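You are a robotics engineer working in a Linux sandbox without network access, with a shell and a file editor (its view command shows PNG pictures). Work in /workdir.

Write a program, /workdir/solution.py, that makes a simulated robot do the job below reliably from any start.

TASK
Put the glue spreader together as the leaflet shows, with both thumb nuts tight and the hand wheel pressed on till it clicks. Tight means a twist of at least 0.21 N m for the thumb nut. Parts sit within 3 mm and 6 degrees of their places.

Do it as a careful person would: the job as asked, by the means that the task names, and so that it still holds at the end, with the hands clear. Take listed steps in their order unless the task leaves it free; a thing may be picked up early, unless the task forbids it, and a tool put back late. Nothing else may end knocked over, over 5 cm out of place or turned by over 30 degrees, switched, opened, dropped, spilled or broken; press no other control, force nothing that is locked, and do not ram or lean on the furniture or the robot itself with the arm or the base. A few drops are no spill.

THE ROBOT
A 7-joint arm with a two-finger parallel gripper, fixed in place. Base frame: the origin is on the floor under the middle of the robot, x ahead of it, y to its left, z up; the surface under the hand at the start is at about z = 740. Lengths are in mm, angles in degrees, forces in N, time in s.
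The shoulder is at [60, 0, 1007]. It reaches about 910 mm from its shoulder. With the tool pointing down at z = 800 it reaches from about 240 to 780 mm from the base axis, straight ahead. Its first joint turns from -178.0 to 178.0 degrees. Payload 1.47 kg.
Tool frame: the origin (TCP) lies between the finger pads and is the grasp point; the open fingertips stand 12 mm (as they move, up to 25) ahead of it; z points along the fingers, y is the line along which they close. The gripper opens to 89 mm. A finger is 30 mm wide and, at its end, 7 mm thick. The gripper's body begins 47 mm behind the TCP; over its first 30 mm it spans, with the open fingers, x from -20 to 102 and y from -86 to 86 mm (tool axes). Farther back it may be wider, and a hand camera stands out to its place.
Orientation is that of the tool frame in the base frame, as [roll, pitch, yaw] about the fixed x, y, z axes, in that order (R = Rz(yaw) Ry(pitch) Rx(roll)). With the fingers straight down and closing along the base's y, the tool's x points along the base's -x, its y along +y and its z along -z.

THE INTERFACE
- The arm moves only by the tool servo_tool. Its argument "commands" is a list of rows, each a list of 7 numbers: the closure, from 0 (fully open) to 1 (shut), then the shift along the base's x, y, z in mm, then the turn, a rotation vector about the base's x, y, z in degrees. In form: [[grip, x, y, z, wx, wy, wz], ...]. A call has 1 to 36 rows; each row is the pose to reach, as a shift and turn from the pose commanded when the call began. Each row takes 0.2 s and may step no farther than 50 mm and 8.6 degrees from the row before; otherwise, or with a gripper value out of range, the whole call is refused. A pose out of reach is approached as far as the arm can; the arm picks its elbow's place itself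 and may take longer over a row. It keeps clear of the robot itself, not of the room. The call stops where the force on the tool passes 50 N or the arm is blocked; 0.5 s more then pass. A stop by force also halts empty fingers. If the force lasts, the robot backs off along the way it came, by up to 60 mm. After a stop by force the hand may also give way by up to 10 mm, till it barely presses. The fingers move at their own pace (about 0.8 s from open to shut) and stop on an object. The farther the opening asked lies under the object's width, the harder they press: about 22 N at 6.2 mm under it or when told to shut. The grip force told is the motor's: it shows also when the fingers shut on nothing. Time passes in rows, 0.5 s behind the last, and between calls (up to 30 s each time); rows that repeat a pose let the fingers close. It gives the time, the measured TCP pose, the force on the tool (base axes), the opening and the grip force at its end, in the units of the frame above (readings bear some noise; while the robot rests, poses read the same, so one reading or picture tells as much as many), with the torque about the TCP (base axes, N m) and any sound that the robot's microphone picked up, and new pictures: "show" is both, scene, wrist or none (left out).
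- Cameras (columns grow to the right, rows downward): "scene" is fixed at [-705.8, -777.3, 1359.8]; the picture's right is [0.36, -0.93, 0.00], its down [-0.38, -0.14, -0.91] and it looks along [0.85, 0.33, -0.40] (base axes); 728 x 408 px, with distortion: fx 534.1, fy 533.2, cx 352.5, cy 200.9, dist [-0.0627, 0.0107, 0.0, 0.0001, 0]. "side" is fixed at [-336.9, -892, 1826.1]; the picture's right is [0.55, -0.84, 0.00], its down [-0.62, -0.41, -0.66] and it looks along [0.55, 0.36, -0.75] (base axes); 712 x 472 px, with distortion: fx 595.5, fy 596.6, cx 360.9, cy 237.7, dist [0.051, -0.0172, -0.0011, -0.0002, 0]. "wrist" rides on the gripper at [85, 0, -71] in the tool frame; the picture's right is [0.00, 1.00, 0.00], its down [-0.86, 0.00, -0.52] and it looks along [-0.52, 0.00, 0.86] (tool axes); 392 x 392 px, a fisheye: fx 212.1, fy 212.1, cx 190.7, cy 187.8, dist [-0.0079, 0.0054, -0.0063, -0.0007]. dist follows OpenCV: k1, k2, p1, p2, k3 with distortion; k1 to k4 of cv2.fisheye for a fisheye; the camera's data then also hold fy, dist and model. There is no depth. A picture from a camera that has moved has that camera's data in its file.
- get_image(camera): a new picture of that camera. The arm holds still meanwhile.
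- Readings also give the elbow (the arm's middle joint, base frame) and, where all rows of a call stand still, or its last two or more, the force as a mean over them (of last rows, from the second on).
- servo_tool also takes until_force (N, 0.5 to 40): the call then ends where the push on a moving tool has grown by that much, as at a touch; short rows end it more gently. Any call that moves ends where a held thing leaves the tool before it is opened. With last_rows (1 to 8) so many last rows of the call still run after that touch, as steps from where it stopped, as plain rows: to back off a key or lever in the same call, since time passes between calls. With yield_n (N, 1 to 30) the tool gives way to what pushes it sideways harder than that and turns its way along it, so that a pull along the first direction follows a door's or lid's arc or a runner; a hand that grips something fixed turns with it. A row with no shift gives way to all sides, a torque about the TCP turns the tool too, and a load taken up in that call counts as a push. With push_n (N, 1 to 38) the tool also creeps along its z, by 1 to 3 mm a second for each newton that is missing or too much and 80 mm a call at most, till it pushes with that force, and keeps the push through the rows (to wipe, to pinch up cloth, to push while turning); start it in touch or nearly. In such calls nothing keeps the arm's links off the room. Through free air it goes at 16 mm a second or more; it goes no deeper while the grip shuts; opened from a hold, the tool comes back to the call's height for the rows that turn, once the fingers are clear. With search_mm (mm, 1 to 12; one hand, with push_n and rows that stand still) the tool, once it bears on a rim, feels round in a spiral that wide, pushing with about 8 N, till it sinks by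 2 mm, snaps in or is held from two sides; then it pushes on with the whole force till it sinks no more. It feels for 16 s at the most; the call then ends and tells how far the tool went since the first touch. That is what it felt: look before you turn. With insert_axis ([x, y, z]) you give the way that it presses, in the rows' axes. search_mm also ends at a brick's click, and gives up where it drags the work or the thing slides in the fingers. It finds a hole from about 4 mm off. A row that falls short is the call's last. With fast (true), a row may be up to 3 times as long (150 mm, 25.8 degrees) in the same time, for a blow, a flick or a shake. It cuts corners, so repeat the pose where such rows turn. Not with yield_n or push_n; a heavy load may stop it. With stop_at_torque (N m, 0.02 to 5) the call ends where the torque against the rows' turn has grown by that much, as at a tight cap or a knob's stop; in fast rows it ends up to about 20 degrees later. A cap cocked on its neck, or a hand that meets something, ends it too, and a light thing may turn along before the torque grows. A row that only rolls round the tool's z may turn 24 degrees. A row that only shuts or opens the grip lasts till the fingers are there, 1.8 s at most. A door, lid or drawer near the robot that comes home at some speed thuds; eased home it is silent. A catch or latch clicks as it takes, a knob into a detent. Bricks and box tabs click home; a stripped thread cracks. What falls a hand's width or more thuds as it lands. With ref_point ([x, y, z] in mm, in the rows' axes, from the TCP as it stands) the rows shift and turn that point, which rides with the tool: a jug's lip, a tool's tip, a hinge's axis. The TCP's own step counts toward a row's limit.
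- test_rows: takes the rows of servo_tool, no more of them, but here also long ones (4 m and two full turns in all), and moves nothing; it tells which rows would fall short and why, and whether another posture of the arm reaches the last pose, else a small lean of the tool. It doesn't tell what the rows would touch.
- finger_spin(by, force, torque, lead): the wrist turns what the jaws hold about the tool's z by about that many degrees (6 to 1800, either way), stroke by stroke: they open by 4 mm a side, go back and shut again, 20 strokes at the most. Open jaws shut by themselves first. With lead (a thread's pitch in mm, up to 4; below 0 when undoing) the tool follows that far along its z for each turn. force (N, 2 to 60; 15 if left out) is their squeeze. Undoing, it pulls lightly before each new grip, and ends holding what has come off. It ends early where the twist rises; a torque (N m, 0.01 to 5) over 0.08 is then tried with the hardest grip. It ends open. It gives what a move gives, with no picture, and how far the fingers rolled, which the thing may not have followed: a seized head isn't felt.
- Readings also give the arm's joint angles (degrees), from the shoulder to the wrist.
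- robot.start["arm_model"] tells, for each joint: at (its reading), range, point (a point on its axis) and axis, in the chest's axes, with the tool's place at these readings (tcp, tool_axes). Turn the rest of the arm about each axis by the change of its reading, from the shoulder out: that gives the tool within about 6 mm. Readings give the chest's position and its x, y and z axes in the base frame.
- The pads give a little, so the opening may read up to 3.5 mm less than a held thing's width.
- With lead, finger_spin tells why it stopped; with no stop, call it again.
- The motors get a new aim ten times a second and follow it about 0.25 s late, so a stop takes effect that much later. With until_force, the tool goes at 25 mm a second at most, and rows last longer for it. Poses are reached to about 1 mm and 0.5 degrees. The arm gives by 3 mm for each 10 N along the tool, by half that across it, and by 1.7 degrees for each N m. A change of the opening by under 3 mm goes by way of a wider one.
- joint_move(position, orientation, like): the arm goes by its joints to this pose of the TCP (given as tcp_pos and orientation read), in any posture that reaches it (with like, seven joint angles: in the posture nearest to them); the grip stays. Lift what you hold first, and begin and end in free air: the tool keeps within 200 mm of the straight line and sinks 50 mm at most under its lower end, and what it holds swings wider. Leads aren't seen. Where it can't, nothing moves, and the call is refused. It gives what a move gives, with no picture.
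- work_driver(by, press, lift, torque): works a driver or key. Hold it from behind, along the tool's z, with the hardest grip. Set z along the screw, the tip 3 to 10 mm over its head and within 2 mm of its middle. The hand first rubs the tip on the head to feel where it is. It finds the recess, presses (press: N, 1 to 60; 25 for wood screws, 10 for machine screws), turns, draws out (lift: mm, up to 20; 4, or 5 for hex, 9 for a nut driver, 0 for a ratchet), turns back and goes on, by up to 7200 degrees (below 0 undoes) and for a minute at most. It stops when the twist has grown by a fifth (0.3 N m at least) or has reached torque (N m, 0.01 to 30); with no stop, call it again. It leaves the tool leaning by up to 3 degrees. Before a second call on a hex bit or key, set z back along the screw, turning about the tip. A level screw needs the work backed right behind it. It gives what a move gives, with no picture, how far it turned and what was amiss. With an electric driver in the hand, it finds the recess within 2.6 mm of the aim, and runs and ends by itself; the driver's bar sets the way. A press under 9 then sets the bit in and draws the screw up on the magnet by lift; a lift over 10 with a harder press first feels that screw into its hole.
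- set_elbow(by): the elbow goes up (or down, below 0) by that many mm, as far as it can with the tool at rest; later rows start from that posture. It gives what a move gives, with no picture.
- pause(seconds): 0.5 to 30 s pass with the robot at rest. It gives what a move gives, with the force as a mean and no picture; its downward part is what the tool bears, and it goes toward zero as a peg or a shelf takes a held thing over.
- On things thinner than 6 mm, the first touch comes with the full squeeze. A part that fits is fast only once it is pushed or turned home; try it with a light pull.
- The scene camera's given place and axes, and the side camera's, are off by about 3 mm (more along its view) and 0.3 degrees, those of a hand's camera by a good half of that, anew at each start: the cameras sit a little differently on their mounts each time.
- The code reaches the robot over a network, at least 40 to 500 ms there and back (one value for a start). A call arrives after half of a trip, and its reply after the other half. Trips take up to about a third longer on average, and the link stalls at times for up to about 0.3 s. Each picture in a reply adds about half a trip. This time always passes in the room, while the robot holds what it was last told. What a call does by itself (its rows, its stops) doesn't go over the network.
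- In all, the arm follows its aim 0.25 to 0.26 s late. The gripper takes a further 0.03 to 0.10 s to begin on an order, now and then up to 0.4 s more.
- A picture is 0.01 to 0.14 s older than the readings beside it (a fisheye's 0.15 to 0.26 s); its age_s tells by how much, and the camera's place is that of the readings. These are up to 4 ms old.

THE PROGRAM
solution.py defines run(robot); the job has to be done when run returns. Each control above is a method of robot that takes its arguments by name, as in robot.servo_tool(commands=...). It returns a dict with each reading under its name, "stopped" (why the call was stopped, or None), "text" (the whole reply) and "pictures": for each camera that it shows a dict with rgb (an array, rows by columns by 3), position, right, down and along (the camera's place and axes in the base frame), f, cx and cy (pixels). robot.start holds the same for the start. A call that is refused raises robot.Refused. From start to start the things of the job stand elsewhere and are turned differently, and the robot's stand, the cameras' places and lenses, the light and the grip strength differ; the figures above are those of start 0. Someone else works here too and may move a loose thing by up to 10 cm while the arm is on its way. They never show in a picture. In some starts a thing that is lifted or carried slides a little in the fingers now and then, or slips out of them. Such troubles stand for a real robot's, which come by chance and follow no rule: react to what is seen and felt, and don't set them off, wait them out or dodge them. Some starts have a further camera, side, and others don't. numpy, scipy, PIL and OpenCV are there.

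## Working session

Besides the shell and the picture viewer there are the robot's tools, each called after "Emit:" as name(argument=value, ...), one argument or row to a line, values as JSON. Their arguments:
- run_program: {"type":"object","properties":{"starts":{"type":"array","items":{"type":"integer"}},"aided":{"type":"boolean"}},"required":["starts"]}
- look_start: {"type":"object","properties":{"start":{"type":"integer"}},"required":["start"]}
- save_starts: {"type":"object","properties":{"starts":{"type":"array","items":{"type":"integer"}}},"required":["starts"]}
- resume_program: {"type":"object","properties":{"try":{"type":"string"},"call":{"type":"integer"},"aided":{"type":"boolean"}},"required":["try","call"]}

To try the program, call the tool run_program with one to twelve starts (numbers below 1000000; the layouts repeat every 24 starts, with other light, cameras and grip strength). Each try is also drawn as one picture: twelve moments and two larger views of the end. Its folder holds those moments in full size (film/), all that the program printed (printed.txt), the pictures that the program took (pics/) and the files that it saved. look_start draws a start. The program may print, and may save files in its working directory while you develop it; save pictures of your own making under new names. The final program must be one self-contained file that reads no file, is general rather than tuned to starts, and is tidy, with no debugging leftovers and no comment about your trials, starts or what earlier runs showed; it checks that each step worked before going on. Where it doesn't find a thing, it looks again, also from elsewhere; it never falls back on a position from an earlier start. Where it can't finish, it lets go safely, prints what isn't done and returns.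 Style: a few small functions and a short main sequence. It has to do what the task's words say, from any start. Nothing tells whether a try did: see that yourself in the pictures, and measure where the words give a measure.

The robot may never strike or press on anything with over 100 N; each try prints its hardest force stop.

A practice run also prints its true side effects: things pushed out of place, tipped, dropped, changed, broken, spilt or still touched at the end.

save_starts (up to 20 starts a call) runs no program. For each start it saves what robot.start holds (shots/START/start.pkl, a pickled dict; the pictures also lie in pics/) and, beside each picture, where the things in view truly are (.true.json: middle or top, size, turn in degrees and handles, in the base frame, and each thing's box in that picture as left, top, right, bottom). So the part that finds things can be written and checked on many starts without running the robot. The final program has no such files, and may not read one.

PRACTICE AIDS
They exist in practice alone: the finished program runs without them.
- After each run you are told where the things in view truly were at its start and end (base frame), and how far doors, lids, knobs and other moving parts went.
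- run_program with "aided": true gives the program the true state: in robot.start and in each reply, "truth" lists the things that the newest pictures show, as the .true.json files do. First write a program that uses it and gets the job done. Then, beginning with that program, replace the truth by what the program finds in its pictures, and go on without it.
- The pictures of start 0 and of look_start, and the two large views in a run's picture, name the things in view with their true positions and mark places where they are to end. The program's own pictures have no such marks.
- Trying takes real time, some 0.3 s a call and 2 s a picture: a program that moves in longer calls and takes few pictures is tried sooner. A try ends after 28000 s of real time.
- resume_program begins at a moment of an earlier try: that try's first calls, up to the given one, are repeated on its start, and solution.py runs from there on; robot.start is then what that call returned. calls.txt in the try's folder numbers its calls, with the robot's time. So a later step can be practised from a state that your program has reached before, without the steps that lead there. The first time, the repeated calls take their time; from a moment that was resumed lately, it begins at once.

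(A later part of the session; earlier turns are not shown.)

```bash
cd /workdir && ls && ls src dev runs | head -100 && wc -l src/*.py && cat build.sh
```

```text
build.sh
dev
m.png
m2.png
old
out.txt
pics
runs
shots
solution.py
src
start0
dev:
a.png
cell0.pkl
cell1.pkl
cell11.pkl
cell12.pkl
cell15.pkl
cell16.pkl
cell19.pkl
cell2.pkl
cell21.pkl
cell22.pkl
cell4.pkl
cell6.pkl
cell8.pkl
collect.py
crops.py
dimfit.py
end.py
ex1.py
ex2.py
ex3.py
ex4.py
ex5.py
ex6.py
ex7.py
exlib.py
fchk.py
ferr.py
fit_frame.py
fit_parts.py
flip.py
geo.py
grab.py
held.py
held2.py
held3.py
hook.py
joints.py
kin0.py
lay.py
lib.py
m.png
m2.png
m3.png
m4.png
mont.py
nutfind.py
nuts.py
o.png
o1.txt
o2.txt
replay.py
seat.py
slips.py
sub.py
sum.py
surv.py
t.py
t2.py
t3.py
t4.py
t5.py
t6.py
t7.py
taps.py
topple.py
tr.py
truth.pkl
truth.py

runs:
003_start17
004_start17
005_start12
005_start15
005_start21
005_start5
006_start5
007_start8
009_start0
009_start1
009_start10
009_start11
009_start2
009_start3
009_start4
009_start5
009_start6
009_start7
009_start8
009_start9
010_start12
011_start0
011_start1
011_start11
011_start15
011_start16
011_start19
011_start2
    8 src/00_head.py
   69 src/10_geometry.py
  112 src/20_shapes.py
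  176 src/30_parts.py
  164 src/40_vision.py
   51 src/45_find.py
  117 src/50_arm.py
  144 src/60_cell.py
  129 src/70_plan.py
  222 src/75_survey.py
  131 src/80_hand.py
  199 src/90_job.py
 1522 total
#!/bin/bash
cd /workdir
if [ "$1" = final ]; then cat src/*.py > solution.py; else cat src/*.py dev/hook.py > solution.py; fi
python3 -m py_compile solution.py && rm -rf __pycache__ && wc -l solution.py
```

```bash
cd /workdir && cat src/00_head.py src/10_geometry.py src/20_shapes.py src/30_parts.py
```

```text
"""Puts the glue spreader together in the leaflet's order.

Things are found by laying models of them on the hand camera's pictures. Each part is taken in a grip
that is free both where it lies and in its seat, felt into the seat, and checked there. After a setback
the bench is looked over again and the work goes on from the first step that is not done.

Lengths are in mm, angles in degrees, forces in N; poses are 4x4 matrices in the base frame.
"""
import contextlib
import functools
import itertools
from collections import namedtuple

import cv2
import numpy as np
from scipy.spatial.transform import Rotation

# ---------------------------------------------------------------- geometry

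X, Y, Z = np.eye(3)


def rot(vector):
    """Rotation matrix of a rotation vector in degrees."""
    return cv2.Rodrigues(np.radians(np.asarray(vector, float)))[0]


def rot_vector(matrix):
    return np.degrees(Rotation.from_matrix(matrix).as_rotvec())


def pose(position=(0, 0, 0), turn=(0, 0, 0)):
    """4x4 pose from a position and a rotation vector or matrix."""
    result = np.eye(4)
    result[:3, :3] = rot(turn) if np.ndim(turn) == 1 else turn
    result[:3, 3] = position
    return result


def inv(T):
    return pose(-T[:3, :3].T @ T[:3, 3], T[:3, :3].T)


def apply(T, points):
    return np.asarray(points, float) @ T[:3, :3].T + T[:3, 3]


def shifted(T, shift):
    return pose(T[:3, 3] + shift, T[:3, :3])


def turned(T, turn, about=None):
    """T turned by a rotation vector in base axes, about a point or its own origin."""
    about = T[:3, 3] if about is None else np.asarray(about, float)
    return pose(about, turn) @ shifted(T, -about)


def norm(v):
    return np.linalg.norm(v, axis=-1)


def unit(v):
    return v / (np.linalg.norm(v, axis=-1, keepdims=True) + 1e-12)


def bearing_of(v):
    return np.degrees(np.arctan2(v[1], v[0]))


def heading(angle):
    return rot(Z * angle)[:, 0]


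def angle_between(a, b):
    return np.degrees(np.arccos(np.clip(unit(a) @ unit(b), -1, 1)))


# ---------------------------------------------------------------- shapes

class Solid:
    """Convex body between two rings of corners; a smooth one shows only its outline."""

    def __init__(self, low, high, smooth=False, drawn=True):
        middle = (low.mean(0) + high.mean(0)) / 2
        after, high_after = np.roll(low, -1, 0), np.roll(high, -1, 0)
        sides = unit(np.cross(after - low, high - low))
        sides *= np.sign(((low - middle) * sides).sum(1))[:, None]
        cap = np.tile(unit(high.mean(0) - low.mean(0)), (len(low), 1))
        self.normals = np.r_[sides, cap[:1], -cap[:1]]
        self.offsets = (self.normals * np.r_[low, high[:1], low[:1]]).sum(1)
        self.corners = np.r_[low, high]
        self.skin = np.concatenate([self.corners, (low + high) / 2, (low + after) / 2, (high + high_after) / 2])
        self.edges = [(low, after, sides, -cap, False), (high, high_after, sides, cap, False),
                      (low, high, sides, np.roll(sides, 1, 0), smooth)] if drawn else []

    def depth(self, points):
        """How far points lie inside (below 0: outside)."""
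        return (self.offsets - points @ self.normals.T).min(-1)

    def crossing(self, origin, rays):
        """Where the rays origin + t * ray enter and leave the body."""
        rate = rays @ self.normals.T
        t = (self.offsets - origin @ self.normals.T) / np.where(abs(rate) < 1e-9, 1e-9, rate)
        return np.where(rate <= -1e-9, t, -np.inf).max(1), np.where(rate > -1e-9, t, np.inf).min(1)


def ring(centre, radius, axis=2, corners=48, arc=(0, 360)):
    angles = np.radians(np.linspace(*arc, corners + 1))
    flat = np.c_[radius * np.cos(angles), radius * np.sin(angles), 0 * angles]
    return np.roll(flat, axis + 1, 1) + centre


def box(xs, ys, zs, drawn=True):
    outline = [(xs[i], ys[j]) for i, j in ((0, 0), (1, 0), (1, 1), (0, 1))]
    return Solid(*(np.c_[outline, np.full(4, z)].astype(float) for z in zs), drawn=drawn)


def rod(axis, span, radius, at=(0, 0, 0), end_radius=None, corners=48):
    ends = [np.add(at, np.eye(3)[axis] * s) for s in span]
    radii = radius, end_radius or radius
    return Solid(*(ring(e, r, axis, corners)[:-1] for e, r in zip(ends, radii)), smooth=corners > 12)


def mark(line, normal):
    """A line on a face, such as the rim of a hole."""
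    normals = np.tile(normal, (len(line) - 1, 1)).astype(float)
    return line[:-1], line[1:], normals, normals, False


class Shape:
    """A part as a set of solids, with points spread along its edges."""

    def __init__(self, solids, marks=(), step=3.0):
        self.solids = solids
        groups = [(e, s) for s in solids for e in s.edges] + [(m, None) for m in marks]
        columns = []
        for (start, end, left, right, smooth), owner in groups:
            length = norm(end - start)
            count = np.maximum(1, np.round(length / step)).astype(int)
            edge = np.repeat(np.arange(len(count)), count)
            share = np.concatenate([(np.arange(n) + 0.5) / n for n in count])
            points = start[edge] + share[:, None] * (end - start)[edge]
            free = np.ones(len(edge), bool)
            for other in solids:
                if owner is not None and other is not owner:
                    free &= other.depth(points) < -0.2
            free &= (length[edge] > step / 2) | (edge % max(1, int(step / length.mean())) == 0)
            columns.append([c[free] for c in (points, unit(end - start)[edge], left[edge], right[edge],
                                              np.full(len(edge), smooth))])
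        self.points, self.tangents, self.left, self.right, self.smooth = map(np.concatenate, zip(*columns))
        self.corners = np.concatenate([s.corners for s in solids])
        self.middle, self.half = (self.corners.min(0) + self.corners.max(0)) / 2, np.ptp(self.corners, axis=0) / 2
        self.radius = norm(self.corners - self.middle).max()
        probes = np.concatenate([self.corners, self.points])
        self.probes = probes[np.unique(np.round(probes / 4), axis=0, return_index=True)[1]]

    def touches(self, points, margin):
        for axis in range(3):
            points = points[abs(points[..., axis] - self.middle[axis]) < self.half[axis] + margin]
        return len(points) > 0 and any(solid.depth(points).max() > -margin for solid in self.solids)

    def hides(self, eye, points, margin=1.0):
        """Which points the shape hides from the eye (all in the shape's axes)."""
        rays = points - eye
        hidden, length = np.zeros(len(points), bool), norm(rays)
        if not (norm(np.cross(self.middle - eye, rays)) < self.radius * length).any():
            return hidden
        for solid in self.solids:
            enter, leave = solid.crossing(eye, rays)
            hidden |= ((np.minimum(leave, 1) - enter) * length > margin) & (enter > 0)
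        return hidden

    def seen_from(self, eye):
        """Indices of the edge points that an eye sees."""
        rays = unit(eye - self.points)
        left, right = (rays * self.left).sum(1), (rays * self.right).sum(1)
        shown = np.flatnonzero(np.where(self.smooth, left * right < 0, np.maximum(left, right) > 0.05))
        return shown[~self.hides(eye, self.points[shown], np.where(self.smooth[shown], 6, 1))]


def collide(a, at_a, b, at_b, margin):
    """Whether two shapes come within a margin of each other; the first may have many poses."""
    a_in_b = inv(at_b) @ np.reshape(at_a, (-1, 4, 4))
    a_in_b = a_in_b[norm(a_in_b[:, :3] @ [*a.middle, 1] - b.middle) < a.radius + b.radius + margin]
    turns, shifts = a_in_b[:, :3, :3], a_in_b[:, None, :3, 3]
    return len(a_in_b) > 0 and (a.touches((b.probes - shifts) @ turns, margin)
                                or b.touches(a.probes @ turns.transpose(0, 2, 1) + shifts, margin))


# ---------------------------------------------------------------- the parts
# The frame's axes: x along the rollers toward the hand wheel, y away from the feed table,
# z up from the bench. All other parts have their x along the frame's x when they are fitted.

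BENCH = 740.0
POST_X, POST_TOP, STUD_Y, STUD_TOP = 90.3, 137.5, 25.0, 157.0
SIDES = (1, -1)


def frame_shape():
    solids = [box((-108, 108), (-98, 60), (0, 12)), box((-62, 62), (-97, -56), (77, 80.3))]
    for s in SIDES:
        xs = (s * (POST_X - 5.9), s * (POST_X + 5.9))
        solids += [box(xs, (t * 13.7, t * 37), (12, POST_TOP)) for t in SIDES]
        solids += [box(xs, (-13.7, 13.7), (12, 40)), box((s * 45, s * 55), (-89.7, -66.6), (12, 77)),
                   rod(2, (POST_TOP, STUD_TOP), 3.9, (s * POST_X, s * STUD_Y, 0), corners=24)]
    return Shape(solids)


def pan_shape():
    solids = [box((-58, 58), (-24, 24), (0, 2), drawn=False), box((-62, 62), (-28, 28), (1.5, 2.5))]
    for s in SIDES:
        solids += [box((-60, 60), (s * 27, s * 29), (3, 32), False), box((s * 61, s * 63), (-26, 26), (3, 32), False)]
    corners = np.array([(1, 1, 1), (-1, 1, 1), (-1, -1, 1), (1, -1, 1), (1, 1, 1)])
    return Shape(solids, [mark(corners * size, Z) for size in ((63, 29, 32), (61, 27, 32), (60, 26, 3))])


def bearing_shape(height):
    solids, marks = [box((-10.6, 10.6), (-6.7, 6.7), (6.7 * (height > 30), height - 6.7), drawn=False)], []
    for s in SIDES:
        solids += [box((s * 6.7, s * 10.6), (t * 6.7, t * 17), (0, height)) for t in SIDES]
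        solids += [box((-6.7, 6.7), (s * 6.7, s * 13), (0, height))]
        marks += [mark(ring((s * 10.6, 0, height), 6.7, 0, 12, (180, 360)), X * s),
                  mark(ring((s * 10.6, 0, 0), 6.7, 0, 12, (0, 180)) * (1, 1, height > 30), X * s)]
    return Shape(solids, marks, step=1.5)


def roller_shape(driven):
    solids = [rod(0, (-55, 55), 23.9), rod(0, (-104, -78), 5.9), rod(0, (78, 112 if driven else 104), 5.9)]
    solids += [rod(0, (s * 55, s * 78), 8.9) for s in SIDES] + [rod(0, (112, 128), 3.9)] * driven
    return Shape(solids)


def bridge_shape():
    solids, marks = [box((-75.5, 75.5), (-11.5, 11.5), (22, 30))], []
    for s in SIDES:
        solids += [box((s * 75.5, s * 105), (-36.8, 36.8), (22, 30)), box((s * 85, s * 96), (-12, 12), (0, 22))]
        marks += [mark(ring((s * POST_X, s * STUD_Y, 30), 5.1, corners=16), Z)]
    return Shape(solids, marks)


def nut_shape():
    knob = Solid(*(ring(Z * z, 15, corners=10, arc=(18, 378))[:-1] for z in (5.8, 17)))
    return Shape([knob, rod(2, (0, 5.8), 8.5)], [mark(ring(Z * 17, 4.7, corners=16), Z)], step=1.5)


def wheel_shape():
    knob = -20 * Z
    return Shape([rod(0, (-5.5, 5.5), 28), rod(0, (-10, -5.5), 10), rod(0, (5.5, 15), 2.5, knob, 5),
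                  rod(0, (15, 23.5), 5, knob)], step=2)


def leaflet_shape():
    side = np.array([(0, 0, 0), (0, 111, 275), (0, 130, 0)], float)
    sheet = np.array([side[j] + 210 * s * X for j, s in ((0, 1), (1, 1), (1, -1), (0, -1), (0, 1))])
    return Shape([Solid(side - 210 * X, side + 210 * X, drawn=False)], [mark(sheet, unit(Z * 111 - Y * 275))], step=8)


def rack_shape():
    rests = [box((s * 85, s * 95), (y - 12, y + 12), (8, 40)) for s in SIDES for y in (0, -80)]
    return Shape([box((-125, 125), (-116, 124), (0, 8)), box((-32, -22), (69, 99), (8, 62)), *rests], step=5)


def grips(sites, holds, spins=(0,)):
    """Tool poses all round a part, in its axes.

    A site is (point, closing axis, width, cost); a hold says how far the fingertips reach past it and aside of it."""
    result = []
    for (point, closing, width, cost), tilt, side in itertools.product(sites, np.arange(-180, 180, 7.5), SIDES):
        along, across = rot(closing * tilt) @ (Y if closing[2] else -Z), closing * side
        at_site = pose(point, np.c_[np.cross(across, along), across, along])
        for (bite, aside), spin in itertools.product(holds, spins):
            tool = pose(turn=X * spin) @ at_site @ pose((aside, 0, bite - tip_reach(width)))
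            result.append(Grip(tool, width, cost + (holds[0][0] - bite) / 6 + (aside / 6) ** 2))
    return result


def tip_reach(opening):
    """How far the fingertips stand ahead of the TCP."""
    return np.sqrt(55.0 ** 2 - (opening / 2 - 9) ** 2) - 30


@functools.cache
def hand_shape(opening):
    """The gripper with its camera, in tool axes."""
    def slab(xs, ys, z):
        return box(xs, ys, (z, z + 1)).corners[:4]

    tip, pad = tip_reach(opening), opening / 2
    solids = [Solid(slab((-20, 29), (-50, 50), -46), slab((-38, 38), (-50, 50), -150)),
              rod(2, (-260, -150), 48, corners=12), box((-58, -25), (-17, 17), (-117, -75)),
              box((75, 111), (-15, 15), (-96, -60)), box((38, 75), (-6, 6), (-122, -88))]
    for s in SIDES:
        def span(inner, outer):
            return s * (pad + inner), s * (pad + outer)
        solids += [Solid(slab((-15, 15), span(0, 7), tip), slab((-15, 15), span(0, 13), tip - 37)),
                   Solid(slab((-15, 15), span(3, 19), tip - 37), slab((-15, 15), span(8 - pad, 48), tip - 68))]
    return Shape(solids, step=6)


Grip = namedtuple("Grip", "tool width cost")
# twins: the poses in which a part looks the same; rests: the turns in which it can lie, the handiest first
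Part = namedtuple("Part", "shape colour count twins rests grips", defaults=(1, [np.eye(4)], [0 * X], []))
LOOSE_GRIP = 20  # grips that cost this much only serve to move a part about the bench
HALF_TURNS = [pose(turn=Z * a) for a in (0, 180)]
SPINS = [pose(turn=X * a) for a in range(0, 360, 10)]
ANY_SIDE = [0 * X, 90 * X, 90 * Y, 180 * X]
SMALL_HOLDS = [(5, 0), (1, 0), *itertools.product((5, 1), (-12, -6, 6, 12))]
PAN_SITES = ([((x, s * 28, 24), Y, 2, 1 + abs(x) / 30) for x in (0, 38, -38) for s in SIDES]
             + [((s * 62, 0, 24), X, 2, 3) for s in SIDES] + [((x, 0, 24), Y, 58, abs(x) / 30) for x in (0, 38, -38)]
             + [((x, 0, 8), Y, 58, LOOSE_GRIP) for x in (0, 50, -50)]
             + [((0, s * 16, 16), Z, 32, LOOSE_GRIP) for s in SIDES])
BRIDGE_SITES = ([((x, 0, 26), Y, 23, abs(x) / 15) for x in (0, 25, -25, 50, -50)]
                + [((s * POST_X, t * 29, 26), X, 29.5, 8) for s in SIDES for t in SIDES]
                + [((s * POST_X, 0, 7), X, 11, LOOSE_GRIP) for s in SIDES])
POST_SITES = [site for s in SIDES for site in (((s * POST_X, -25, 122), X, 11.8, 0), ((s * POST_X, 0, 112), Y, 74, 20))]
ROLLER_GRIPS = grips([((x, 0, 0), Y, 48, abs(x) / 5) for x in (0, 10, -10)], [(9, 0), (6, 0)])


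def bearing_sites(height):
    point = (0, 0, height)
    return [(point, X, 21.2, 0), (point, Y, 34, 1),
            *((point, unit(10.6 * X + s * 17 * Y), 40, LOOSE_GRIP) for s in SIDES)]


PARTS = {
    "leaflet": Part(leaflet_shape(), "white"),
    "rack": Part(rack_shape(), "wood"),
    "frame": Part(frame_shape(), "green", grips=grips(POST_SITES, [(4, 0), (0, 0)])),
    "pan": Part(pan_shape(), "yellow", 1, HALF_TURNS, ANY_SIDE, grips(PAN_SITES, [(0, 0), (-2, 0)])),
    "bridge": Part(bridge_shape(), "pale", 1, HALF_TURNS, [0 * X, 42 * X, 90 * X, 180 * X],
                   grips(BRIDGE_SITES, [(9, 0), (5, 0), (1, 0)])),
    "rubber roller": Part(roller_shape(False), "red", 1, [h @ s for h in HALF_TURNS for s in SPINS],
                          grips=ROLLER_GRIPS),
    "grooved roller": Part(roller_shape(True), "pale", 1, SPINS, grips=ROLLER_GRIPS),
    "hand wheel": Part(wheel_shape(), "dark", rests=[22.5 * X, -22.5 * X, 157.5 * X, -90 * Y, 113 * Y],
                       grips=grips([((x, 0, 0), Y, 55, abs(x) / 6) for x in (0, 4, 8)],
                                   [(10, 0), (4, 0)], np.arange(0, 180, 22.5))),
    "tall bearing": Part(bearing_shape(50), "pale", 2,
                         [h @ f for h in HALF_TURNS for f in (pose(), pose(50 * Z, 180 * X))],
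                         ANY_SIDE[:3], grips(bearing_sites(42), [(9, 0), (6, 0), (2, 0), (2, 7), (2, -7)])),
    "brass bearing": Part(bearing_shape(18), "yellow", 2, HALF_TURNS, ANY_SIDE, grips(bearing_sites(11), SMALL_HOLDS)),
    "thumb nut": Part(nut_shape(), "dark", 2, [pose(turn=Z * a) for a in range(0, 360, 36)], ANY_SIDE,
                      grips([((0, 0, 11), X, 28.5, 0)], SMALL_HOLDS)),
}
IN_RACK = {"rubber roller": pose((0, 0, 39)), "grooved roller": pose((0, -80, 39)), "hand wheel": pose((-7, 84, 47))}

# seat: the part's place in the frame's axes; entry: from there to where it is just clear;
# slack: how far short of its seat the hand may leave it; drops: heights from which it may slide home by itself
Step = namedtuple("Step", "name seat entry slack drops", defaults=[2.5, (0,)])
STEPS = [Step("pan", (0, 0, 12), 12 * Z),
         *(Step("brass bearing", (s * POST_X, 0, 40), 102 * Z, drops=(32, 38, 44)) for s in SIDES),
         Step("grooved roller", (0, 0, 58), 92 * Z),
         *(Step("tall bearing", (s * POST_X, 0, 58), 84 * Z) for s in SIDES),
         Step("rubber roller", (0, 0, 108), 42 * Z),
         Step("bridge", (0, 0, 115.5), 27 * Z),
         *(Step("thumb nut", (s * POST_X, s * STUD_Y, 145.5), 16 * Z, 9.5) for s in SIDES),
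         Step("hand wheel", (122, 0, 58), 23 * X, 12)]


def resting(name, turn, yaws):
    """The poses of a part that lies on the bench with this turn, its middle over the origin."""
    shape, poses = PARTS[name].shape, [pose(turn=rot(Z * yaw) @ rot(turn)) for yaw in yaws]
    return [shifted(T, (*-apply(T, shape.middle)[:2], BENCH - apply(T, shape.corners)[:, 2].min())) for T in poses]
```

```bash
cd /workdir && cat src/40_vision.py src/45_find.py src/50_arm.py
```

```text
# ---------------------------------------------------------------- seeing

# Ranges of log(red / green), log(blue / green) and log(green), each counted from the bench's own.
COLOURS = {"green": ((-9, -0.65), (-0.1, 1.2), (-9, 9)), "yellow": ((-0.25, 0.8), (-9, -0.4), (-9, 9)),
           "red": ((0.8, 9), (-0.2, 9), (-9, 9)), "pale": ((-0.8, 0.1), (0.3, 1.3), (-1.6, 9)),
           "dark": ((-0.62, 0.2), (0.25, 1.3), (-9, -0.5)), "wood": ((-0.15, 0.5), (-0.4, 0.25), (-9, 9)),
           "white": ((-0.8, 0.1), (0.3, 1.3), (0.2, 9)), "black": ((-9, 9), (-9, 9), (-9, -1.4))}
ON_BENCH = np.array([50, 50, 0.02, 0.01, 0.01, 30])  # how far a fit may shift (mm) and turn (degrees) a thing
# patches: a number for each pixel, 0 for other colours, -1 if hidden
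Mask = namedtuple("Mask", "patches sizes centres")


class View:
    """One picture of the hand's fisheye camera."""

    def __init__(self, picture, tool, opening):
        self.light = (picture["rgb"].astype(np.float32) / 255) ** 2.2
        logs = np.log(cv2.GaussianBlur(self.light, (0, 0), 0.8) + 0.002)
        self.tint = logs[..., [0, 2, 1]] - logs[..., 1:2] * (1, 1, 0)
        axes = np.array([picture[k] for k in ("right", "down", "along")], float).T
        self.told = self.eye = pose(picture["position"], Rotation.from_matrix(axes).as_matrix())
        self.focal, self.centre = np.array([[picture["f"], picture["fy"]], [picture["cx"], picture["cy"]]], float)
        self.bend = [*picture["dist"][::-1], 1]
        self.tool, self.size = tool, np.array(self.light.shape[1::-1])
        self.pixels = np.dstack(np.meshgrid(*map(np.arange, self.size)))
        far = self.eye[:3, 3] + 300 * self.rays(self.pixels[1::3, 1::3])
        hand = hand_shape(round(opening)).hides(apply(inv(tool), self.eye[:3, 3]), apply(inv(tool), far.reshape(-1, 3)))
        hand = cv2.resize(hand.reshape(far.shape[:2]).astype(np.uint8), self.size, interpolation=cv2.INTER_NEAREST)
        self.open = (norm(self.pixels - self.centre) < self.focal[0]) & (cv2.dilate(hand, np.ones((7, 7))) == 0)
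        self.opening = opening

    def project(self, points):
        local = apply(inv(self.eye), points)
        off_axis = norm(local[..., :2]) + 1e-9
        angle = np.minimum(np.arctan2(off_axis, local[..., 2]), 1.35)
        bent = angle * np.polyval(self.bend, angle ** 2)
        return self.centre + self.focal * local[..., :2] * (bent / off_axis)[..., None]

    def rays(self, pixels):
        flat = (np.asarray(pixels, float) - self.centre) / self.focal
        bent = angle = norm(flat) + 1e-9
        for _ in range(3):
            angle = bent / np.polyval(self.bend, np.minimum(angle, 1.1) ** 2)
        local = np.concatenate([flat * (np.sin(angle) / bent)[..., None], np.cos(angle)[..., None]], -1)
        return local @ self.eye[:3, :3].T

    def on_level(self, pixels, height):
        rays = self.rays(pixels)
        return self.eye[:3, 3] + rays * ((height - self.eye[2, 3]) / np.minimum(rays[..., 2:], -0.05))

    def coloured(self, colour, bench_tint):
        low, high = np.array(COLOURS[colour]).T + bench_tint
        return ((self.tint > low) & (self.tint < high)).all(-1)

    def outline(self, shape, T):
        """The pixels that a shape covers."""
        mask = np.zeros(self.size[::-1], np.uint8)
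        for solid in shape.solids:
            corners = np.round(16 * self.project(apply(T, solid.skin))).astype(np.int32)
            cv2.fillConvexPoly(mask, cv2.convexHull(corners), 1, shift=4)
        return mask > 0

    def edge_offsets(self, pixels, normals, reach):
        """How far along each normal the nearest strong edge lies, and its contrast."""
        steps = np.arange(-reach - 1, reach + 1.01, 0.5)
        across = pixels[:, None] + steps[:, None] * normals[:, None]
        lines = [(across + k * normals[:, None, ::-1] * (1, -1)).astype(np.float32) for k in (-1, 0, 1)]
        profile = sum(cv2.remap(self.light, q[..., 0], q[..., 1], cv2.INTER_CUBIC) for q in lines) / 3
        slope, steps = norm(profile[:, 2:] - profile[:, :-2]), steps[1:-1]
        peaks = (slope[:, 1:-1] >= slope[:, 2:]) & (slope[:, 1:-1] > slope[:, :-2])
        merit = peaks * slope[:, 1:-1] * np.exp(-(steps[1:-1] / reach) ** 2)
        row, best = np.arange(len(pixels)), merit.argmax(1) + 1
        before, at, after = (slope[row, best + k] for k in (-1, 0, 1))
        offsets = steps[best] + np.clip(0.25 * (before - after) / (before - 2 * at + after - 1e-9), -0.25, 0.25)
        return offsets, (merit.max(1) > 0) * 0.6 * at / (norm(profile[row, best + 1]) + 0.02) ** 0.55

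    def edges(self, shape, T, covers, reach):
        """A shape's visible edge points, with pixel offset, weight, and pixels gained per mm of shift."""
        eye = self.eye[:3, 3]
        shown = shape.seen_from(apply(inv(T), eye))
        pixels = self.project(apply(T, shape.points[shown]))
        shown = shown[(norm(pixels - self.centre) < self.focal[0]) & ((pixels > 5) & (pixels < self.size - 6)).all(1)]
        for cover, at in [(hand_shape(round(self.opening)), self.tool), *covers]:
            shown = shown[~cover.hides(apply(inv(at), eye), apply(inv(at) @ T, shape.points[shown]))]
        points = apply(T, shape.points[shown])
        if not len(points):
            return points, np.zeros(0), np.zeros(0), points
        pixels = self.project(points)
        flow = np.stack([self.project(points + 0.1 * axis) - pixels for axis in (X, Y, Z)], 1) / 0.1
        normals = unit(np.einsum("ni,nij->nj", shape.tangents[shown] @ T[:3, :3].T, flow))[:, ::-1] * (1, -1)
        offsets, contrast = self.edge_offsets(pixels, normals, reach)
        return points, offsets, np.clip((contrast - 0.008) / 0.04, 0, 1), np.einsum("nij,nj->ni", flow, normals)


def twist_rows(points, gain, T):
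    """How the offsets change as the points shift and turn with the axes T."""
    return np.c_[gain @ T[:3, :3], np.radians(np.cross(points - T[:3, 3], gain)) @ T[:3, :3]]


def robust_solve(rows, offsets, weights, freedom, tolerance, so_far=0):
    """The step that best explains the offsets, given how free each unknown is and how far it has gone."""
    step, weights = np.zeros(rows.shape[1]), weights * min(1, 150 / (weights.sum() + 1))
    for _ in range(6):
        weighted = rows.T * weights / (1 + ((offsets - rows @ step) / tolerance) ** 2)
        step = np.linalg.solve(weighted @ rows + np.diag(freedom ** -2.0), weighted @ offsets - so_far / freedom ** 2)
    return step


def fit(views, shape, T, covers=(), freedom=ON_BENCH, axes=np.eye(3), reaches=(5, 3, 2, 1.5)):
    """Lay a shape's edges on the pictures; returns its pose and the share of edges that match."""
    so_far = np.zeros(6)
    for reach in reaches:
        points, offsets, weights, gain = map(np.concatenate, zip(*(v.edges(shape, T, covers, reach) for v in views)))
        if len(points) < 12:
            return T, 0.0
        pivot = pose(apply(T, shape.middle), axes)
        rows = twist_rows(points, gain, pivot)
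        step = robust_solve(rows, offsets, weights, freedom, max(0.3, reach / 5), so_far)
        T, so_far = pivot @ pose(step[:3], step[3:]) @ inv(pivot) @ T, so_far + step
    return T, float(np.mean(weights * np.exp(-((offsets - rows @ step) / 0.7) ** 2)))


def best_of(fits):
    return max(fits, key=lambda found: found[1])


def fit_mount(views, shape, T, covers):
    """Fit the camera's seat on the hand along with the pose of a thing seen from several sides."""
    mount = inv(views[0].told) @ views[0].eye
    for reach in (5, 4, 3, 2, 2, 1.5):
        parts = []
        for view in views:
            view.eye = view.told @ mount
            points, offsets, weights, gain = view.edges(shape, T, covers, reach)
            parts.append((np.c_[twist_rows(points, gain, T), -twist_rows(points, gain, view.eye)], offsets, weights))
        freedom = np.r_[50, 50, 0.01, 0.01, 0.01, 30, [10] * 3, [2] * 3]
        step = robust_solve(*map(np.concatenate, zip(*parts)), freedom, max(0.3, reach / 5))
        T, mount = T @ pose(step[:3], step[3:6]), mount @ pose(step[6:9], step[9:])
    return T, mount


def near(pixels):
    return cv2.dilate(np.uint8(pixels), np.ones((17, 17))) > 0


def blobs(view, mask, height, least):
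    """Where the patches of a mask lie if they are at this height, largest first."""
    points = view.on_level(mask.centres[1:], height)
    areas = mask.sizes[1:] * (norm(points - view.eye[:3, 3]) / view.focal[0]) ** 2
    return [points[i] for i in np.argsort(-areas) if areas[i] > least]


def slide_outline(view, evidence, shape, T, reach):
    """Shift a pose so that its outline holds the most evidence and its surround the least."""
    inside = view.outline(shape, T).astype(np.uint8)
    surround = cv2.dilate(inside, np.ones((7, 7))) - inside
    left, top, width, height = cv2.boundingRect(inside + surround)
    if inside.sum() < 20 or not surround.any():
        return T, 0.0
    template = (inside / inside.sum() - 0.7 * surround / surround.sum())[top:top + height, left:left + width]
    window = np.pad(evidence, reach)[top:top + height + 2 * reach, left:left + width + 2 * reach]
    _, score, _, shift = cv2.minMaxLoc(cv2.matchTemplate(window, template.astype(np.float32), cv2.TM_CCORR))
    middle = apply(T, shape.middle)
    return shifted(T, view.on_level(view.project(middle) + shift - reach, middle[2]) - middle), score


def agreement(views, masks, shape, T):
    """How well a pose's outlines match the colour patches that they lie on, from 0 to 1."""
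    total, weights = 0, 3
    for view, mask in zip(views, masks):
        under = mask.patches[view.outline(shape, T)]
        visible, hits = (under >= 0).sum(), under[under > 0]
        total += np.sqrt(visible) * len(hits) / (visible + mask.sizes[np.unique(hits)].sum() - len(hits) + 1)
        weights += np.sqrt(visible)
    return total / weights


def climb(views, masks, shape, T, shifts=(X, Y), turns=(Z,)):
    """Shift and turn a pose for as long as it agrees better."""
    best, step = agreement(views, masks, shape, T), shape.radius / 6
    while step > 2.5:
        moves = [shifted(T, s * step * axis) for s in SIDES for axis in shifts]
        moves += [turned(T, axis * np.degrees(s * step / shape.radius), apply(T, shape.middle))
                  for s in SIDES for axis in turns]
        scores = [agreement(views, masks, shape, move) for move in moves]
        if max(scores) > best + 0.002:
            best, T = max(scores), moves[np.argmax(scores)]
        else:
            step /= 2
    return T


def search(views, masks, shape, rests, covers, allowed):
    """Every pose in which the pictures may show a shape, as (score, pose), the best first."""
    found, tried, sides = [], [], np.sort(2 * shape.half)
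    seeds = [(norm(view.project(point) - view.centre), point, view, mask) for view, mask in zip(views, masks)
             for point in blobs(view, mask, apply(rests[0], shape.middle)[2], 0.07 * sides[1] * sides[2])]
    for _, point, view, mask in sorted(seeds, key=lambda seed: seed[0]):
        if not allowed(point) or sum(weight for weight, p in tried if norm(p - point) < shape.radius) >= 3:
            continue
        reach = int(4 + 0.5 * shape.radius * view.focal[0] / norm(point - view.eye[:3, 3]))
        evidence = np.float32(np.where(mask.patches < 0, 0.3, mask.patches > 0))
        starts = [shifted(rest, (point - apply(rest, shape.middle)) * (1, 1, 0)) for rest in rests]
        tries = sorted((slide_outline(view, evidence, shape, T, reach) for T in starts), key=lambda t: -t[1])
        nearest = sorted(views, key=lambda v: norm(v.project(point) - v.centre))[:3]
        best = 0
        for T, rough in tries[:4]:
            if rough > max(0.3, tries[0][1] - 0.12):
                T, match = fit(nearest, shape, climb(views, masks, shape, T), covers, reaches=(7, 5, 3, 2, 1.5))
                found.append((match * agreement(views, masks, shape, T), T))
                best = max(best, found[-1][0])
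        tried.append((3 if best > 0.3 else 1, point))
    return sorted(found, key=lambda f: -f[0])


# ---------------------------------------------------------------- the arm

SHOULDER = np.array([60.0, 0.0, 1007.0])
HAND_DOWN = np.diag([1.0, -1.0, -1.0])  # fingers down, camera on the far side
FLANGE, WRIST = 247, 76  # the wrist lies this far behind the TCP, and this far off the tool's axis
FULL_OPENING = 89.0
OUT_OF_REACH = "out of reach"


class Trouble(Exception):
    """A step did not go as planned."""


def to_polar(T):
    """A tool pose as seen from the shoulder: azimuth, radius, height, two leans and roll."""
    offset = T[:3, 3] - SHOULDER
    azimuth = bearing_of(offset)
    R = rot(-Z * azimuth) @ T[:3, :3] @ HAND_DOWN
    lean = unit(np.cross(Z, R[:, 2])) * angle_between(Z, R[:, 2])
    return np.array([azimuth, norm(offset[:2]), T[2, 3], lean[0], -lean[1], bearing_of(rot(-lean) @ R[:, 0])])


def from_polar(azimuth, radius, height, lean_left=0, lean_out=0, roll=0):
    position = SHOULDER * (1, 1, 0) + radius * heading(azimuth) + Z * height
    return pose(position, rot(Z * azimuth) @ rot((lean_left, -lean_out, 0)) @ rot(Z * roll) @ HAND_DOWN)


def wrist_of(T):
    """Where the wrist is when the arm is stretched, for one tool pose or many."""
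    flange, along = T[..., :3, 3] - FLANGE * T[..., :3, 2], T[..., :3, 2]
    inward = SHOULDER - flange
    return flange + WRIST * unit(inward - along * (inward * along).sum(-1, keepdims=True))


def spare_reach(T):
    """How much farther the arm could stretch at this tool pose."""
    return 648 - norm(wrist_of(T) - SHOULDER)


def pulled_in(T, radius=np.inf):
    """A tool pose moved toward the shoulder till it is within this radius and within reach."""
    outward = (T[:3, 3] - SHOULDER) * (1, 1, 0)
    T = shifted(T, -unit(outward) * max(0, norm(outward) - radius))
    for _ in range(5):
        T = shifted(T, -unit(outward) * max(0, 8 - spare_reach(T)))
    return T


def between(a, b, share):
    turn = rot_vector(b[:3, :3] @ a[:3, :3].T)
    return turned(shifted(a, share * (b[:3, 3] - a[:3, 3])), share * turn)


class Arm:
    def __init__(self, robot):
        self.robot, self.closure = robot, 0.0
        self.note(robot.start)

    def note(self, reply, aim=None):
        """Take in the readings; the measured pose scatters round the commanded one, which rows count from."""
        self.reply, self.width, self.joints = reply, reply["width"], np.array(reply["joint angles"])
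        self.stopped = reply["stopped"] or OUT_OF_REACH * (OUT_OF_REACH in reply["text"])
        self.pose = pose(reply["tcp_pos"], Rotation.from_euler("xyz", reply["orientation"], True).as_matrix())
        if aim is not None and "on the row's line" in self.stopped:
            way = (aim - self.aim)[:3, 3]
            self.aim = between(self.aim, aim, np.clip((self.pose - self.aim)[:3, 3] @ way / (way @ way + 1e-9), 0, 1))
        else:
            self.aim = self.pose if aim is None or self.stopped else between(aim, self.pose, 0.15)
        return self.stopped

    def follow(self, poses, **options):
        """Run through the poses; returns why the arm stopped early, if it did."""
        for first in range(0, len(poses), 36):
            chunk = poses[first:first + 36]
            rows = [[self.closure, *(T - self.aim)[:3, 3], *rot_vector(T[:3, :3] @ self.aim[:3, :3].T)] for T in chunk]
            self.note(self.robot.servo_tool(commands=np.array(rows).tolist(), **options), chunk[-1])
            if self.stopped:
                break
        return self.stopped

    def along(self, poses, step, **options):
        """Follow a path, easing in and out, in rows of at most `step` mm."""
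        path = [self.aim, *poses]
        legs = [max(norm((b - a)[:3, 3]) / step, norm(rot_vector(b[:3, :3] @ a[:3, :3].T)) / 7.5, 1e-6)
                for a, b in zip(path, path[1:])]
        pace = np.r_[0.3, 0.6, np.ones(int(sum(legs))), 0.6, 0.3] if sum(legs) > 1 else np.ones(1)
        marks = np.interp(np.cumsum(pace[:-1]) / pace.sum() * sum(legs), np.cumsum([0, *legs]), range(len(path)))
        return self.follow([between(path[int(m)], path[int(m) + 1], m % 1) for m in marks] + path[-1:], **options)

    def swing(self, target, step, raised):
        """Move on an arc round the shoulder, each pose raised as needed, without winding the wrist past its stop."""
        start, end = to_polar(self.aim), to_polar(target)
        if abs(start[5]) > 120 and start[5] * self.joints[6] > 0:
            start[5] -= 360 * np.sign(start[5])
        if abs(end[5]) > 174 and end[5] * start[5] < 0:
            end[5] -= 360 * np.sign(end[5])
        return self.along([raised(from_polar(*polar)) for polar in np.linspace(start, end, 25)[1:]], step)

    def force_at(self, target):
        """The mean force on the tool once it rests at a pose close by."""
        self.follow([target] * 5)
        return np.array(self.reply.get("mean force", self.reply["contact_force"]))

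    def set_opening(self, opening):
        self.closure = float(np.clip(1 - opening / FULL_OPENING, 0, 1))
        self.follow([self.aim])

    def unwind(self, target):
        """Go by the joints into the plain posture with the elbow up, if there is a way."""
        azimuth, angles = float(to_polar(target)[0]), Rotation.from_matrix(target[:3, :3]).as_euler("xyz", True)
        for first_joint in (azimuth, azimuth / 2):
            with contextlib.suppress(self.robot.Refused):
                return self.note(self.robot.joint_move(position=target[:3, 3].tolist(), orientation=angles.tolist(),
                                                       like=[first_joint, -20, 0, 130, 0, 50, 0]), target)
        return None
```

```bash
cd /workdir && cat src/60_cell.py src/70_plan.py
```

```text
# ---------------------------------------------------------------- the work place

CLEAR = BENCH + STUD_TOP + 28  # height at which hand and load pass over everything but the leaflet
NEAR = 630  # radius within which they pass the leaflet
NO_LOAD = np.zeros((0, 3))


class Thing:
    def __init__(self, name, T):
        self.name, self.shape, self.pose, self.fitted = name, PARTS[name].shape, T, False

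    @property
    def middle(self):
        return apply(self.pose, self.shape.middle)


def above(T, load=NO_LOAD, clear=CLEAR):
    """A tool pose raised till the hand and its load (corners in tool axes) are clear of the frame."""
    lowest = apply(T, np.r_[hand_shape(21).corners, load])[:, 2].min()
    return pulled_in(shifted(T, Z * max(0, clear - lowest)))


def at_rest(azimuth):
    return from_polar(azimuth, 430, 1030, 0, 22)


def backed_off(T):
    return pulled_in(T @ pose(-45 * Z))


class Cell:
    """The arm, and what is known of the things round it."""

    def __init__(self, robot):
        self.arm, self.things, self.mount, self.dice = Arm(robot), [], np.eye(4), np.random.default_rng(0)
        self.shunned = []  # tool poses in which a grasp has failed or the arm fell short
        self.frame = self.held = self.grip = self.bench_tint = self.bench = self.bare = None

    def named(self, name):
        return [thing for thing in self.things if thing.name == name]

    def lacks(self, name):
        return len(self.named(name)) < PARTS[name].count

    def steps_left(self):
        return STEPS[sum(thing.fitted for thing in self.things):]

    def others(self, *but):
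        return [thing for thing in self.things if thing not in but]

    def covers(self, but=None):
        return [(thing.shape, thing.pose) for thing in self.others(but)]

    def on_bench(self, point, margin=0):
        return cv2.pointPolygonTest(self.bench, tuple(map(float, point[:2])), True) > margin

    def check(self, stopped=None):
        """Make sure that a move ran through, and that the part is still in the fingers."""
        if self.arm.stopped == OUT_OF_REACH:
            self.shunned.append(self.arm.pose)
        if self.held and (self.arm.width < self.grip.width / 2 or "left the tool" in self.arm.stopped):
            thing, self.held = self.held, None
            self.things.remove(thing)
            raise Trouble(f"the {thing.name} slipped out of the fingers")
        if stopped:
            raise Trouble(f"the arm was stopped: {stopped}")

    def touch(self, target, step=5, force=8):
        """Move till the target or a touch; tells whether it ended early."""
        stopped = self.arm.along([target], step, until_force=force)
        self.check()
        return bool(stopped)

    def creep(self, target, force=8):
        if self.touch(target, force=force):
            raise Trouble("the hand is held up on its way")

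    def raised(self, T, clear=CLEAR):
        return above(T, apply(inv(self.grip.tool), self.held.shape.corners) if self.held else NO_LOAD, clear)

    def glide(self, *poses):
        for T in poses:
            if not np.allclose(T[:3], self.arm.pose[:3], atol=(0.03, 0.03, 0.03, 3)):
                self.check(self.arm.along([T], self.pace))

    @property
    def pace(self):
        return 20 if self.held else 40

    def unwind(self, target):
        """Bring the arm into its plain posture, in free air and facing the target."""
        stopped = self.arm.along([pulled_in(self.raised(self.arm.pose, CLEAR + 75), 500)], self.pace)
        self.check(stopped != OUT_OF_REACH and stopped)
        self.check(self.arm.unwind(self.raised(at_rest(to_polar(target)[0]), CLEAR + 75)))

    def travel(self, target):
        """Rise, swing over everything and stop above the target."""
        start, end = self.raised(self.arm.pose), self.raised(target)
        self.glide(start)
        if self.held and self.arm.joints[5] < 0 and abs(self.arm.joints[4]) > 90:
            self.shunned.append(start)
            raise Trouble("the wrist has flipped over")
        self.glide(pulled_in(start, NEAR))
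        swing = functools.partial(self.arm.swing, pulled_in(end, NEAR), self.pace, self.raised)
        stopped = swing()
        if stopped == OUT_OF_REACH or not stopped and abs(self.arm.joints[[2, 4]]).max() > (145 if self.held else 90):
            self.unwind(end)
            stopped = swing()
        self.shunned += [target] * (stopped == OUT_OF_REACH)
        self.check(stopped)
        self.glide(end)

    def look(self):
        view = View(self.arm.robot.get_image(camera="wrist")["pictures"]["wrist"], self.arm.pose, self.arm.width)
        view.eye = view.told @ self.mount
        if self.held:
            self.held.pose = self.arm.pose @ inv(self.grip.tool)
        return view

    def look_from(self, T):
        self.travel(T)
        return self.look()

    def mask(self, view, name, *but):
        """The patches of this part's colour, leaving out what the hand and known things hide."""
        shown, hidden = view.coloured(PARTS[name].colour, self.bench_tint), ~view.open
        if name == "thumb nut":  # its brass boss, where it shows, tints the dark knob round it
            boss = view.coloured("yellow", self.bench_tint)
            shown |= near(shown) & near(boss) & (boss | view.coloured("black", self.bench_tint))
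        for thing in self.others(*but):
            if not (thing.name == "rack" and name in IN_RACK):
                alike = (thing.name in ("leaflet", "rack")
                         or PARTS[name].colour in ("pale", "dark", PARTS[thing.name].colour))
                hidden = hidden | view.outline(thing.shape, thing.pose) & (alike | ~shown)
        closed = cv2.morphologyEx(np.uint8(shown), cv2.MORPH_CLOSE, np.ones((15, 15) if name == "leaflet" else (3, 3)))
        _, patches, stats, centres = cv2.connectedComponentsWithStats(closed & ~hidden)
        return Mask(np.where(hidden, -1, patches), stats[:, cv2.CC_STAT_AREA], centres)

    def refit(self, thing, views):
        """Fit a known thing anew; returns how well the pictures show it, and its pose."""
        T, match = fit(views, thing.shape, thing.pose, self.covers(thing), reaches=(7, 4, 3, 2, 1.5))
        return match * agreement(views, [self.mask(view, thing.name, thing) for view in views], thing.shape, T), T


# ---------------------------------------------------------------- planning

# pose: where a part lies; way: its way out of there; room: how much wider the fingers open; lean: the most the tool may
Station = namedtuple("Station", "pose way room cost lean", defaults=[62])
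ROOM_TO_GRIP, ROOM_TO_RELEASE, LIFT = 12, 8, 25 * Z


def strain(T, most_lean=62):
    """How awkward tool poses are for the arm."""
    outward, along = (T[..., :3, 3] - SHOULDER)[..., :2], T[..., :2, 2]
    lean, roll = np.degrees(np.arccos(np.clip([-T[..., 2, 2], (unit(outward) * unit(T[..., :2, 0])).sum(-1)], -1, 1)))
    spare, flange, camera = spare_reach(T), norm(outward - FLANGE * along), norm(outward + 111 * T[..., :2, 0])
    bent_back = np.maximum(0, lean * (unit(outward) * unit(along)).sum(-1) + 20 - flange / 10)
    cramped = (norm(outward) < 215) | (flange < 245) | (camera < 215)
    flips_wrist = (bent_back > 0) & (roll > 140)
    cost = (lean / 20) ** 2 + (roll / 130) ** 4 + (bent_back / 10) ** 2 + 8 / np.maximum(spare, 8)
    return np.where((spare > 8) & (lean < most_lean) & ~cramped & ~flips_wrist, cost, np.inf)


def trail(*poses):
    """Poses along straight moves without a turn."""
    return np.concatenate([np.linspace(a, b, 2 + int(norm((b - a)[:3, 3]) / 14)) for a, b in zip(poses, poses[1:])])


def blocked(shape, poses, things, margin):
    poses = np.reshape(poses, (-1, 4, 4))
    return ((shape.corners @ poses[:, 2, :3].T + poses[:, 2, 3]).min() < BENCH + min(margin, 1.5)
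            or any(collide(shape, poses, t.shape, t.pose, 18 if t.name == "leaflet" else margin) for t in things))


def forearm_blocked(T, things):
    points = np.r_[apply(T, ring(-FLANGE * Z, WRIST, corners=8)), np.linspace(wrist_of(T), SHOULDER, 20)[:10]]
    return points[:, 2].min() < BENCH + 65 or any(t.shape.touches(apply(inv(t.pose), points), 65) for t in things)


def hand_gets_to(T, opening, thing, others):
    """Whether the open hand can come down to this pose round a thing."""
    hand = hand_shape(round(opening))
    if blocked(hand, T, others, 2) or blocked(hand, T, [thing], 1) or forearm_blocked(T, others):
        return False
    back = backed_off(T)
    high = above(back)
    return not (blocked(hand, trail(T, back), [thing], 1)
                or blocked(hand, trail(T, back, high, pulled_in(high, NEAR)), others, 2))


def is_free(station, name, grip, others, shunned):
    """Whether the hand can come to a station empty and leave it with the part, or the other way round."""
    thing, T, hand = Thing(name, station.pose), station.pose @ grip.tool, hand_shape(round(grip.width))
    out = shifted(T, station.way)
    if (any(np.allclose(T[:2], bad[:2], atol=(0.2, 0.2, 0.2, 50)) for bad in shunned) or strain(out) == np.inf
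            or blocked(hand, T, others, 1.5) or not hand_gets_to(T, grip.width + station.room, thing, others)):
        return False
    high = above(out, apply(inv(grip.tool), thing.shape.corners))
    onward = out, high, pulled_in(high, NEAR)
    return not (blocked(hand, trail(T, *onward), others, 1.5)
                or blocked(thing.shape, trail(*onward) @ inv(grip.tool), others, -1))


def effort(station, tools, widths):
    """The cost of each grip at a station; without bound where the fingertips would meet the bench."""
    T = station.pose @ tools
    tips = T[:, 2, 3] + tip_reach(widths) * T[:, 2, 2] - 15 * abs(T[:, 2, 0]) - (widths / 2 + 7) * abs(T[:, 2, 1])
    return np.where(tips > BENCH + 1.5, station.cost + strain(T, station.lean), np.inf)


def plan(name, grips, others, sides, shunned=()):
    """The easiest grip that is free at one station of each side, followed by these stations; or None."""
    if not all(sides):
        return None
    tools, widths = np.array([grip.tool for grip in grips]), np.array([grip.width for grip in grips])
    costs = [np.array([effort(station, tools, widths) for station in side]) for side in sides]
    totals = np.array([grip.cost for grip in grips]) + sum(cost.min(0) for cost in costs)
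    free = functools.cache(lambda s, k, g: is_free(sides[s][k], name, grips[g], others, shunned))
    while totals.min() < np.inf:
        g = totals.argmin()
        chosen = [cost[:, g].argmin() for cost in costs]
        bad = next((s for s, k in enumerate(chosen) if not free(s, k, g)), None)
        if bad is None:
            return grips[g], *(side[k] for side, k in zip(sides, chosen))
        costs[bad][chosen[bad], g] = np.inf
        totals[g] = grips[g].cost + sum(cost[:, g].min() for cost in costs)
    return None


def firm_grips(name):
    return [grip for grip in PARTS[name].grips if grip.cost < LOOSE_GRIP]


def on_peg(thing):
    return thing.name == "hand wheel" and thing.middle[2] > BENCH + 40 and abs(thing.pose[2, 0]) < 0.2


def pick_ups(thing):
    way = 27 * thing.pose[:3, 0] if on_peg(thing) else LIFT
    return [Station(thing.pose @ twin, way, ROOM_TO_GRIP, 0) for twin in PARTS[thing.name].twins]


def seats(frame, step):
    """The stations in which a step may leave its part."""
    turns = SPINS if step.name == "hand wheel" else PARTS[step.name].twins
    return [Station(frame @ pose(step.seat + Z * drop) @ turn, frame[:3, :3] @ (step.entry - Z * drop),
                    ROOM_TO_RELEASE, drop / 10, 34)
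            for drop in step.drops for turn in turns]


def free_spots(cell, thing, reserved=()):
    """Three roomy places on the bench within easy reach."""
    room = cell.bare.copy()
    for other in [*cell.others(thing), *reserved]:
        local = apply(inv(other.pose), GRID) - other.shape.middle
        room = np.minimum(room, norm(np.maximum(abs(local) - other.shape.half, 0)))
    merit = np.minimum(room - thing.shape.radius, 90) - abs(norm((GRID - SHOULDER)[..., :2]) - 470) / 4
    merit = np.where(room > thing.shape.radius + 10, merit - norm(GRID - thing.middle) / 20, -np.inf)
    for _ in range(3):
        if merit.max() > -np.inf:
            spot = GRID[np.unravel_index(merit.argmax(), merit.shape)]
            merit[norm(GRID - spot) < 80] = -np.inf
            yield spot * (1, 1, 0)


def parking(cell, thing, reserved=()):
    """Stations on the bench or just over it. Where the part cannot be set upright yet, its heading varies each time."""
    return [Station(shifted(T, spot + drop * Z), LIFT - drop * Z, ROOM_TO_RELEASE,
                    rank + 2 * drop + 60 * order + cell.dice.uniform(0, 20) * (order > 0))
            for rank, spot in enumerate(free_spots(cell, thing, reserved)) for drop in (0, 5, 10)
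            for order, turn in enumerate(PARTS[thing.name].rests) for T in resting(thing.name, turn, range(0, 360, 45))]
```

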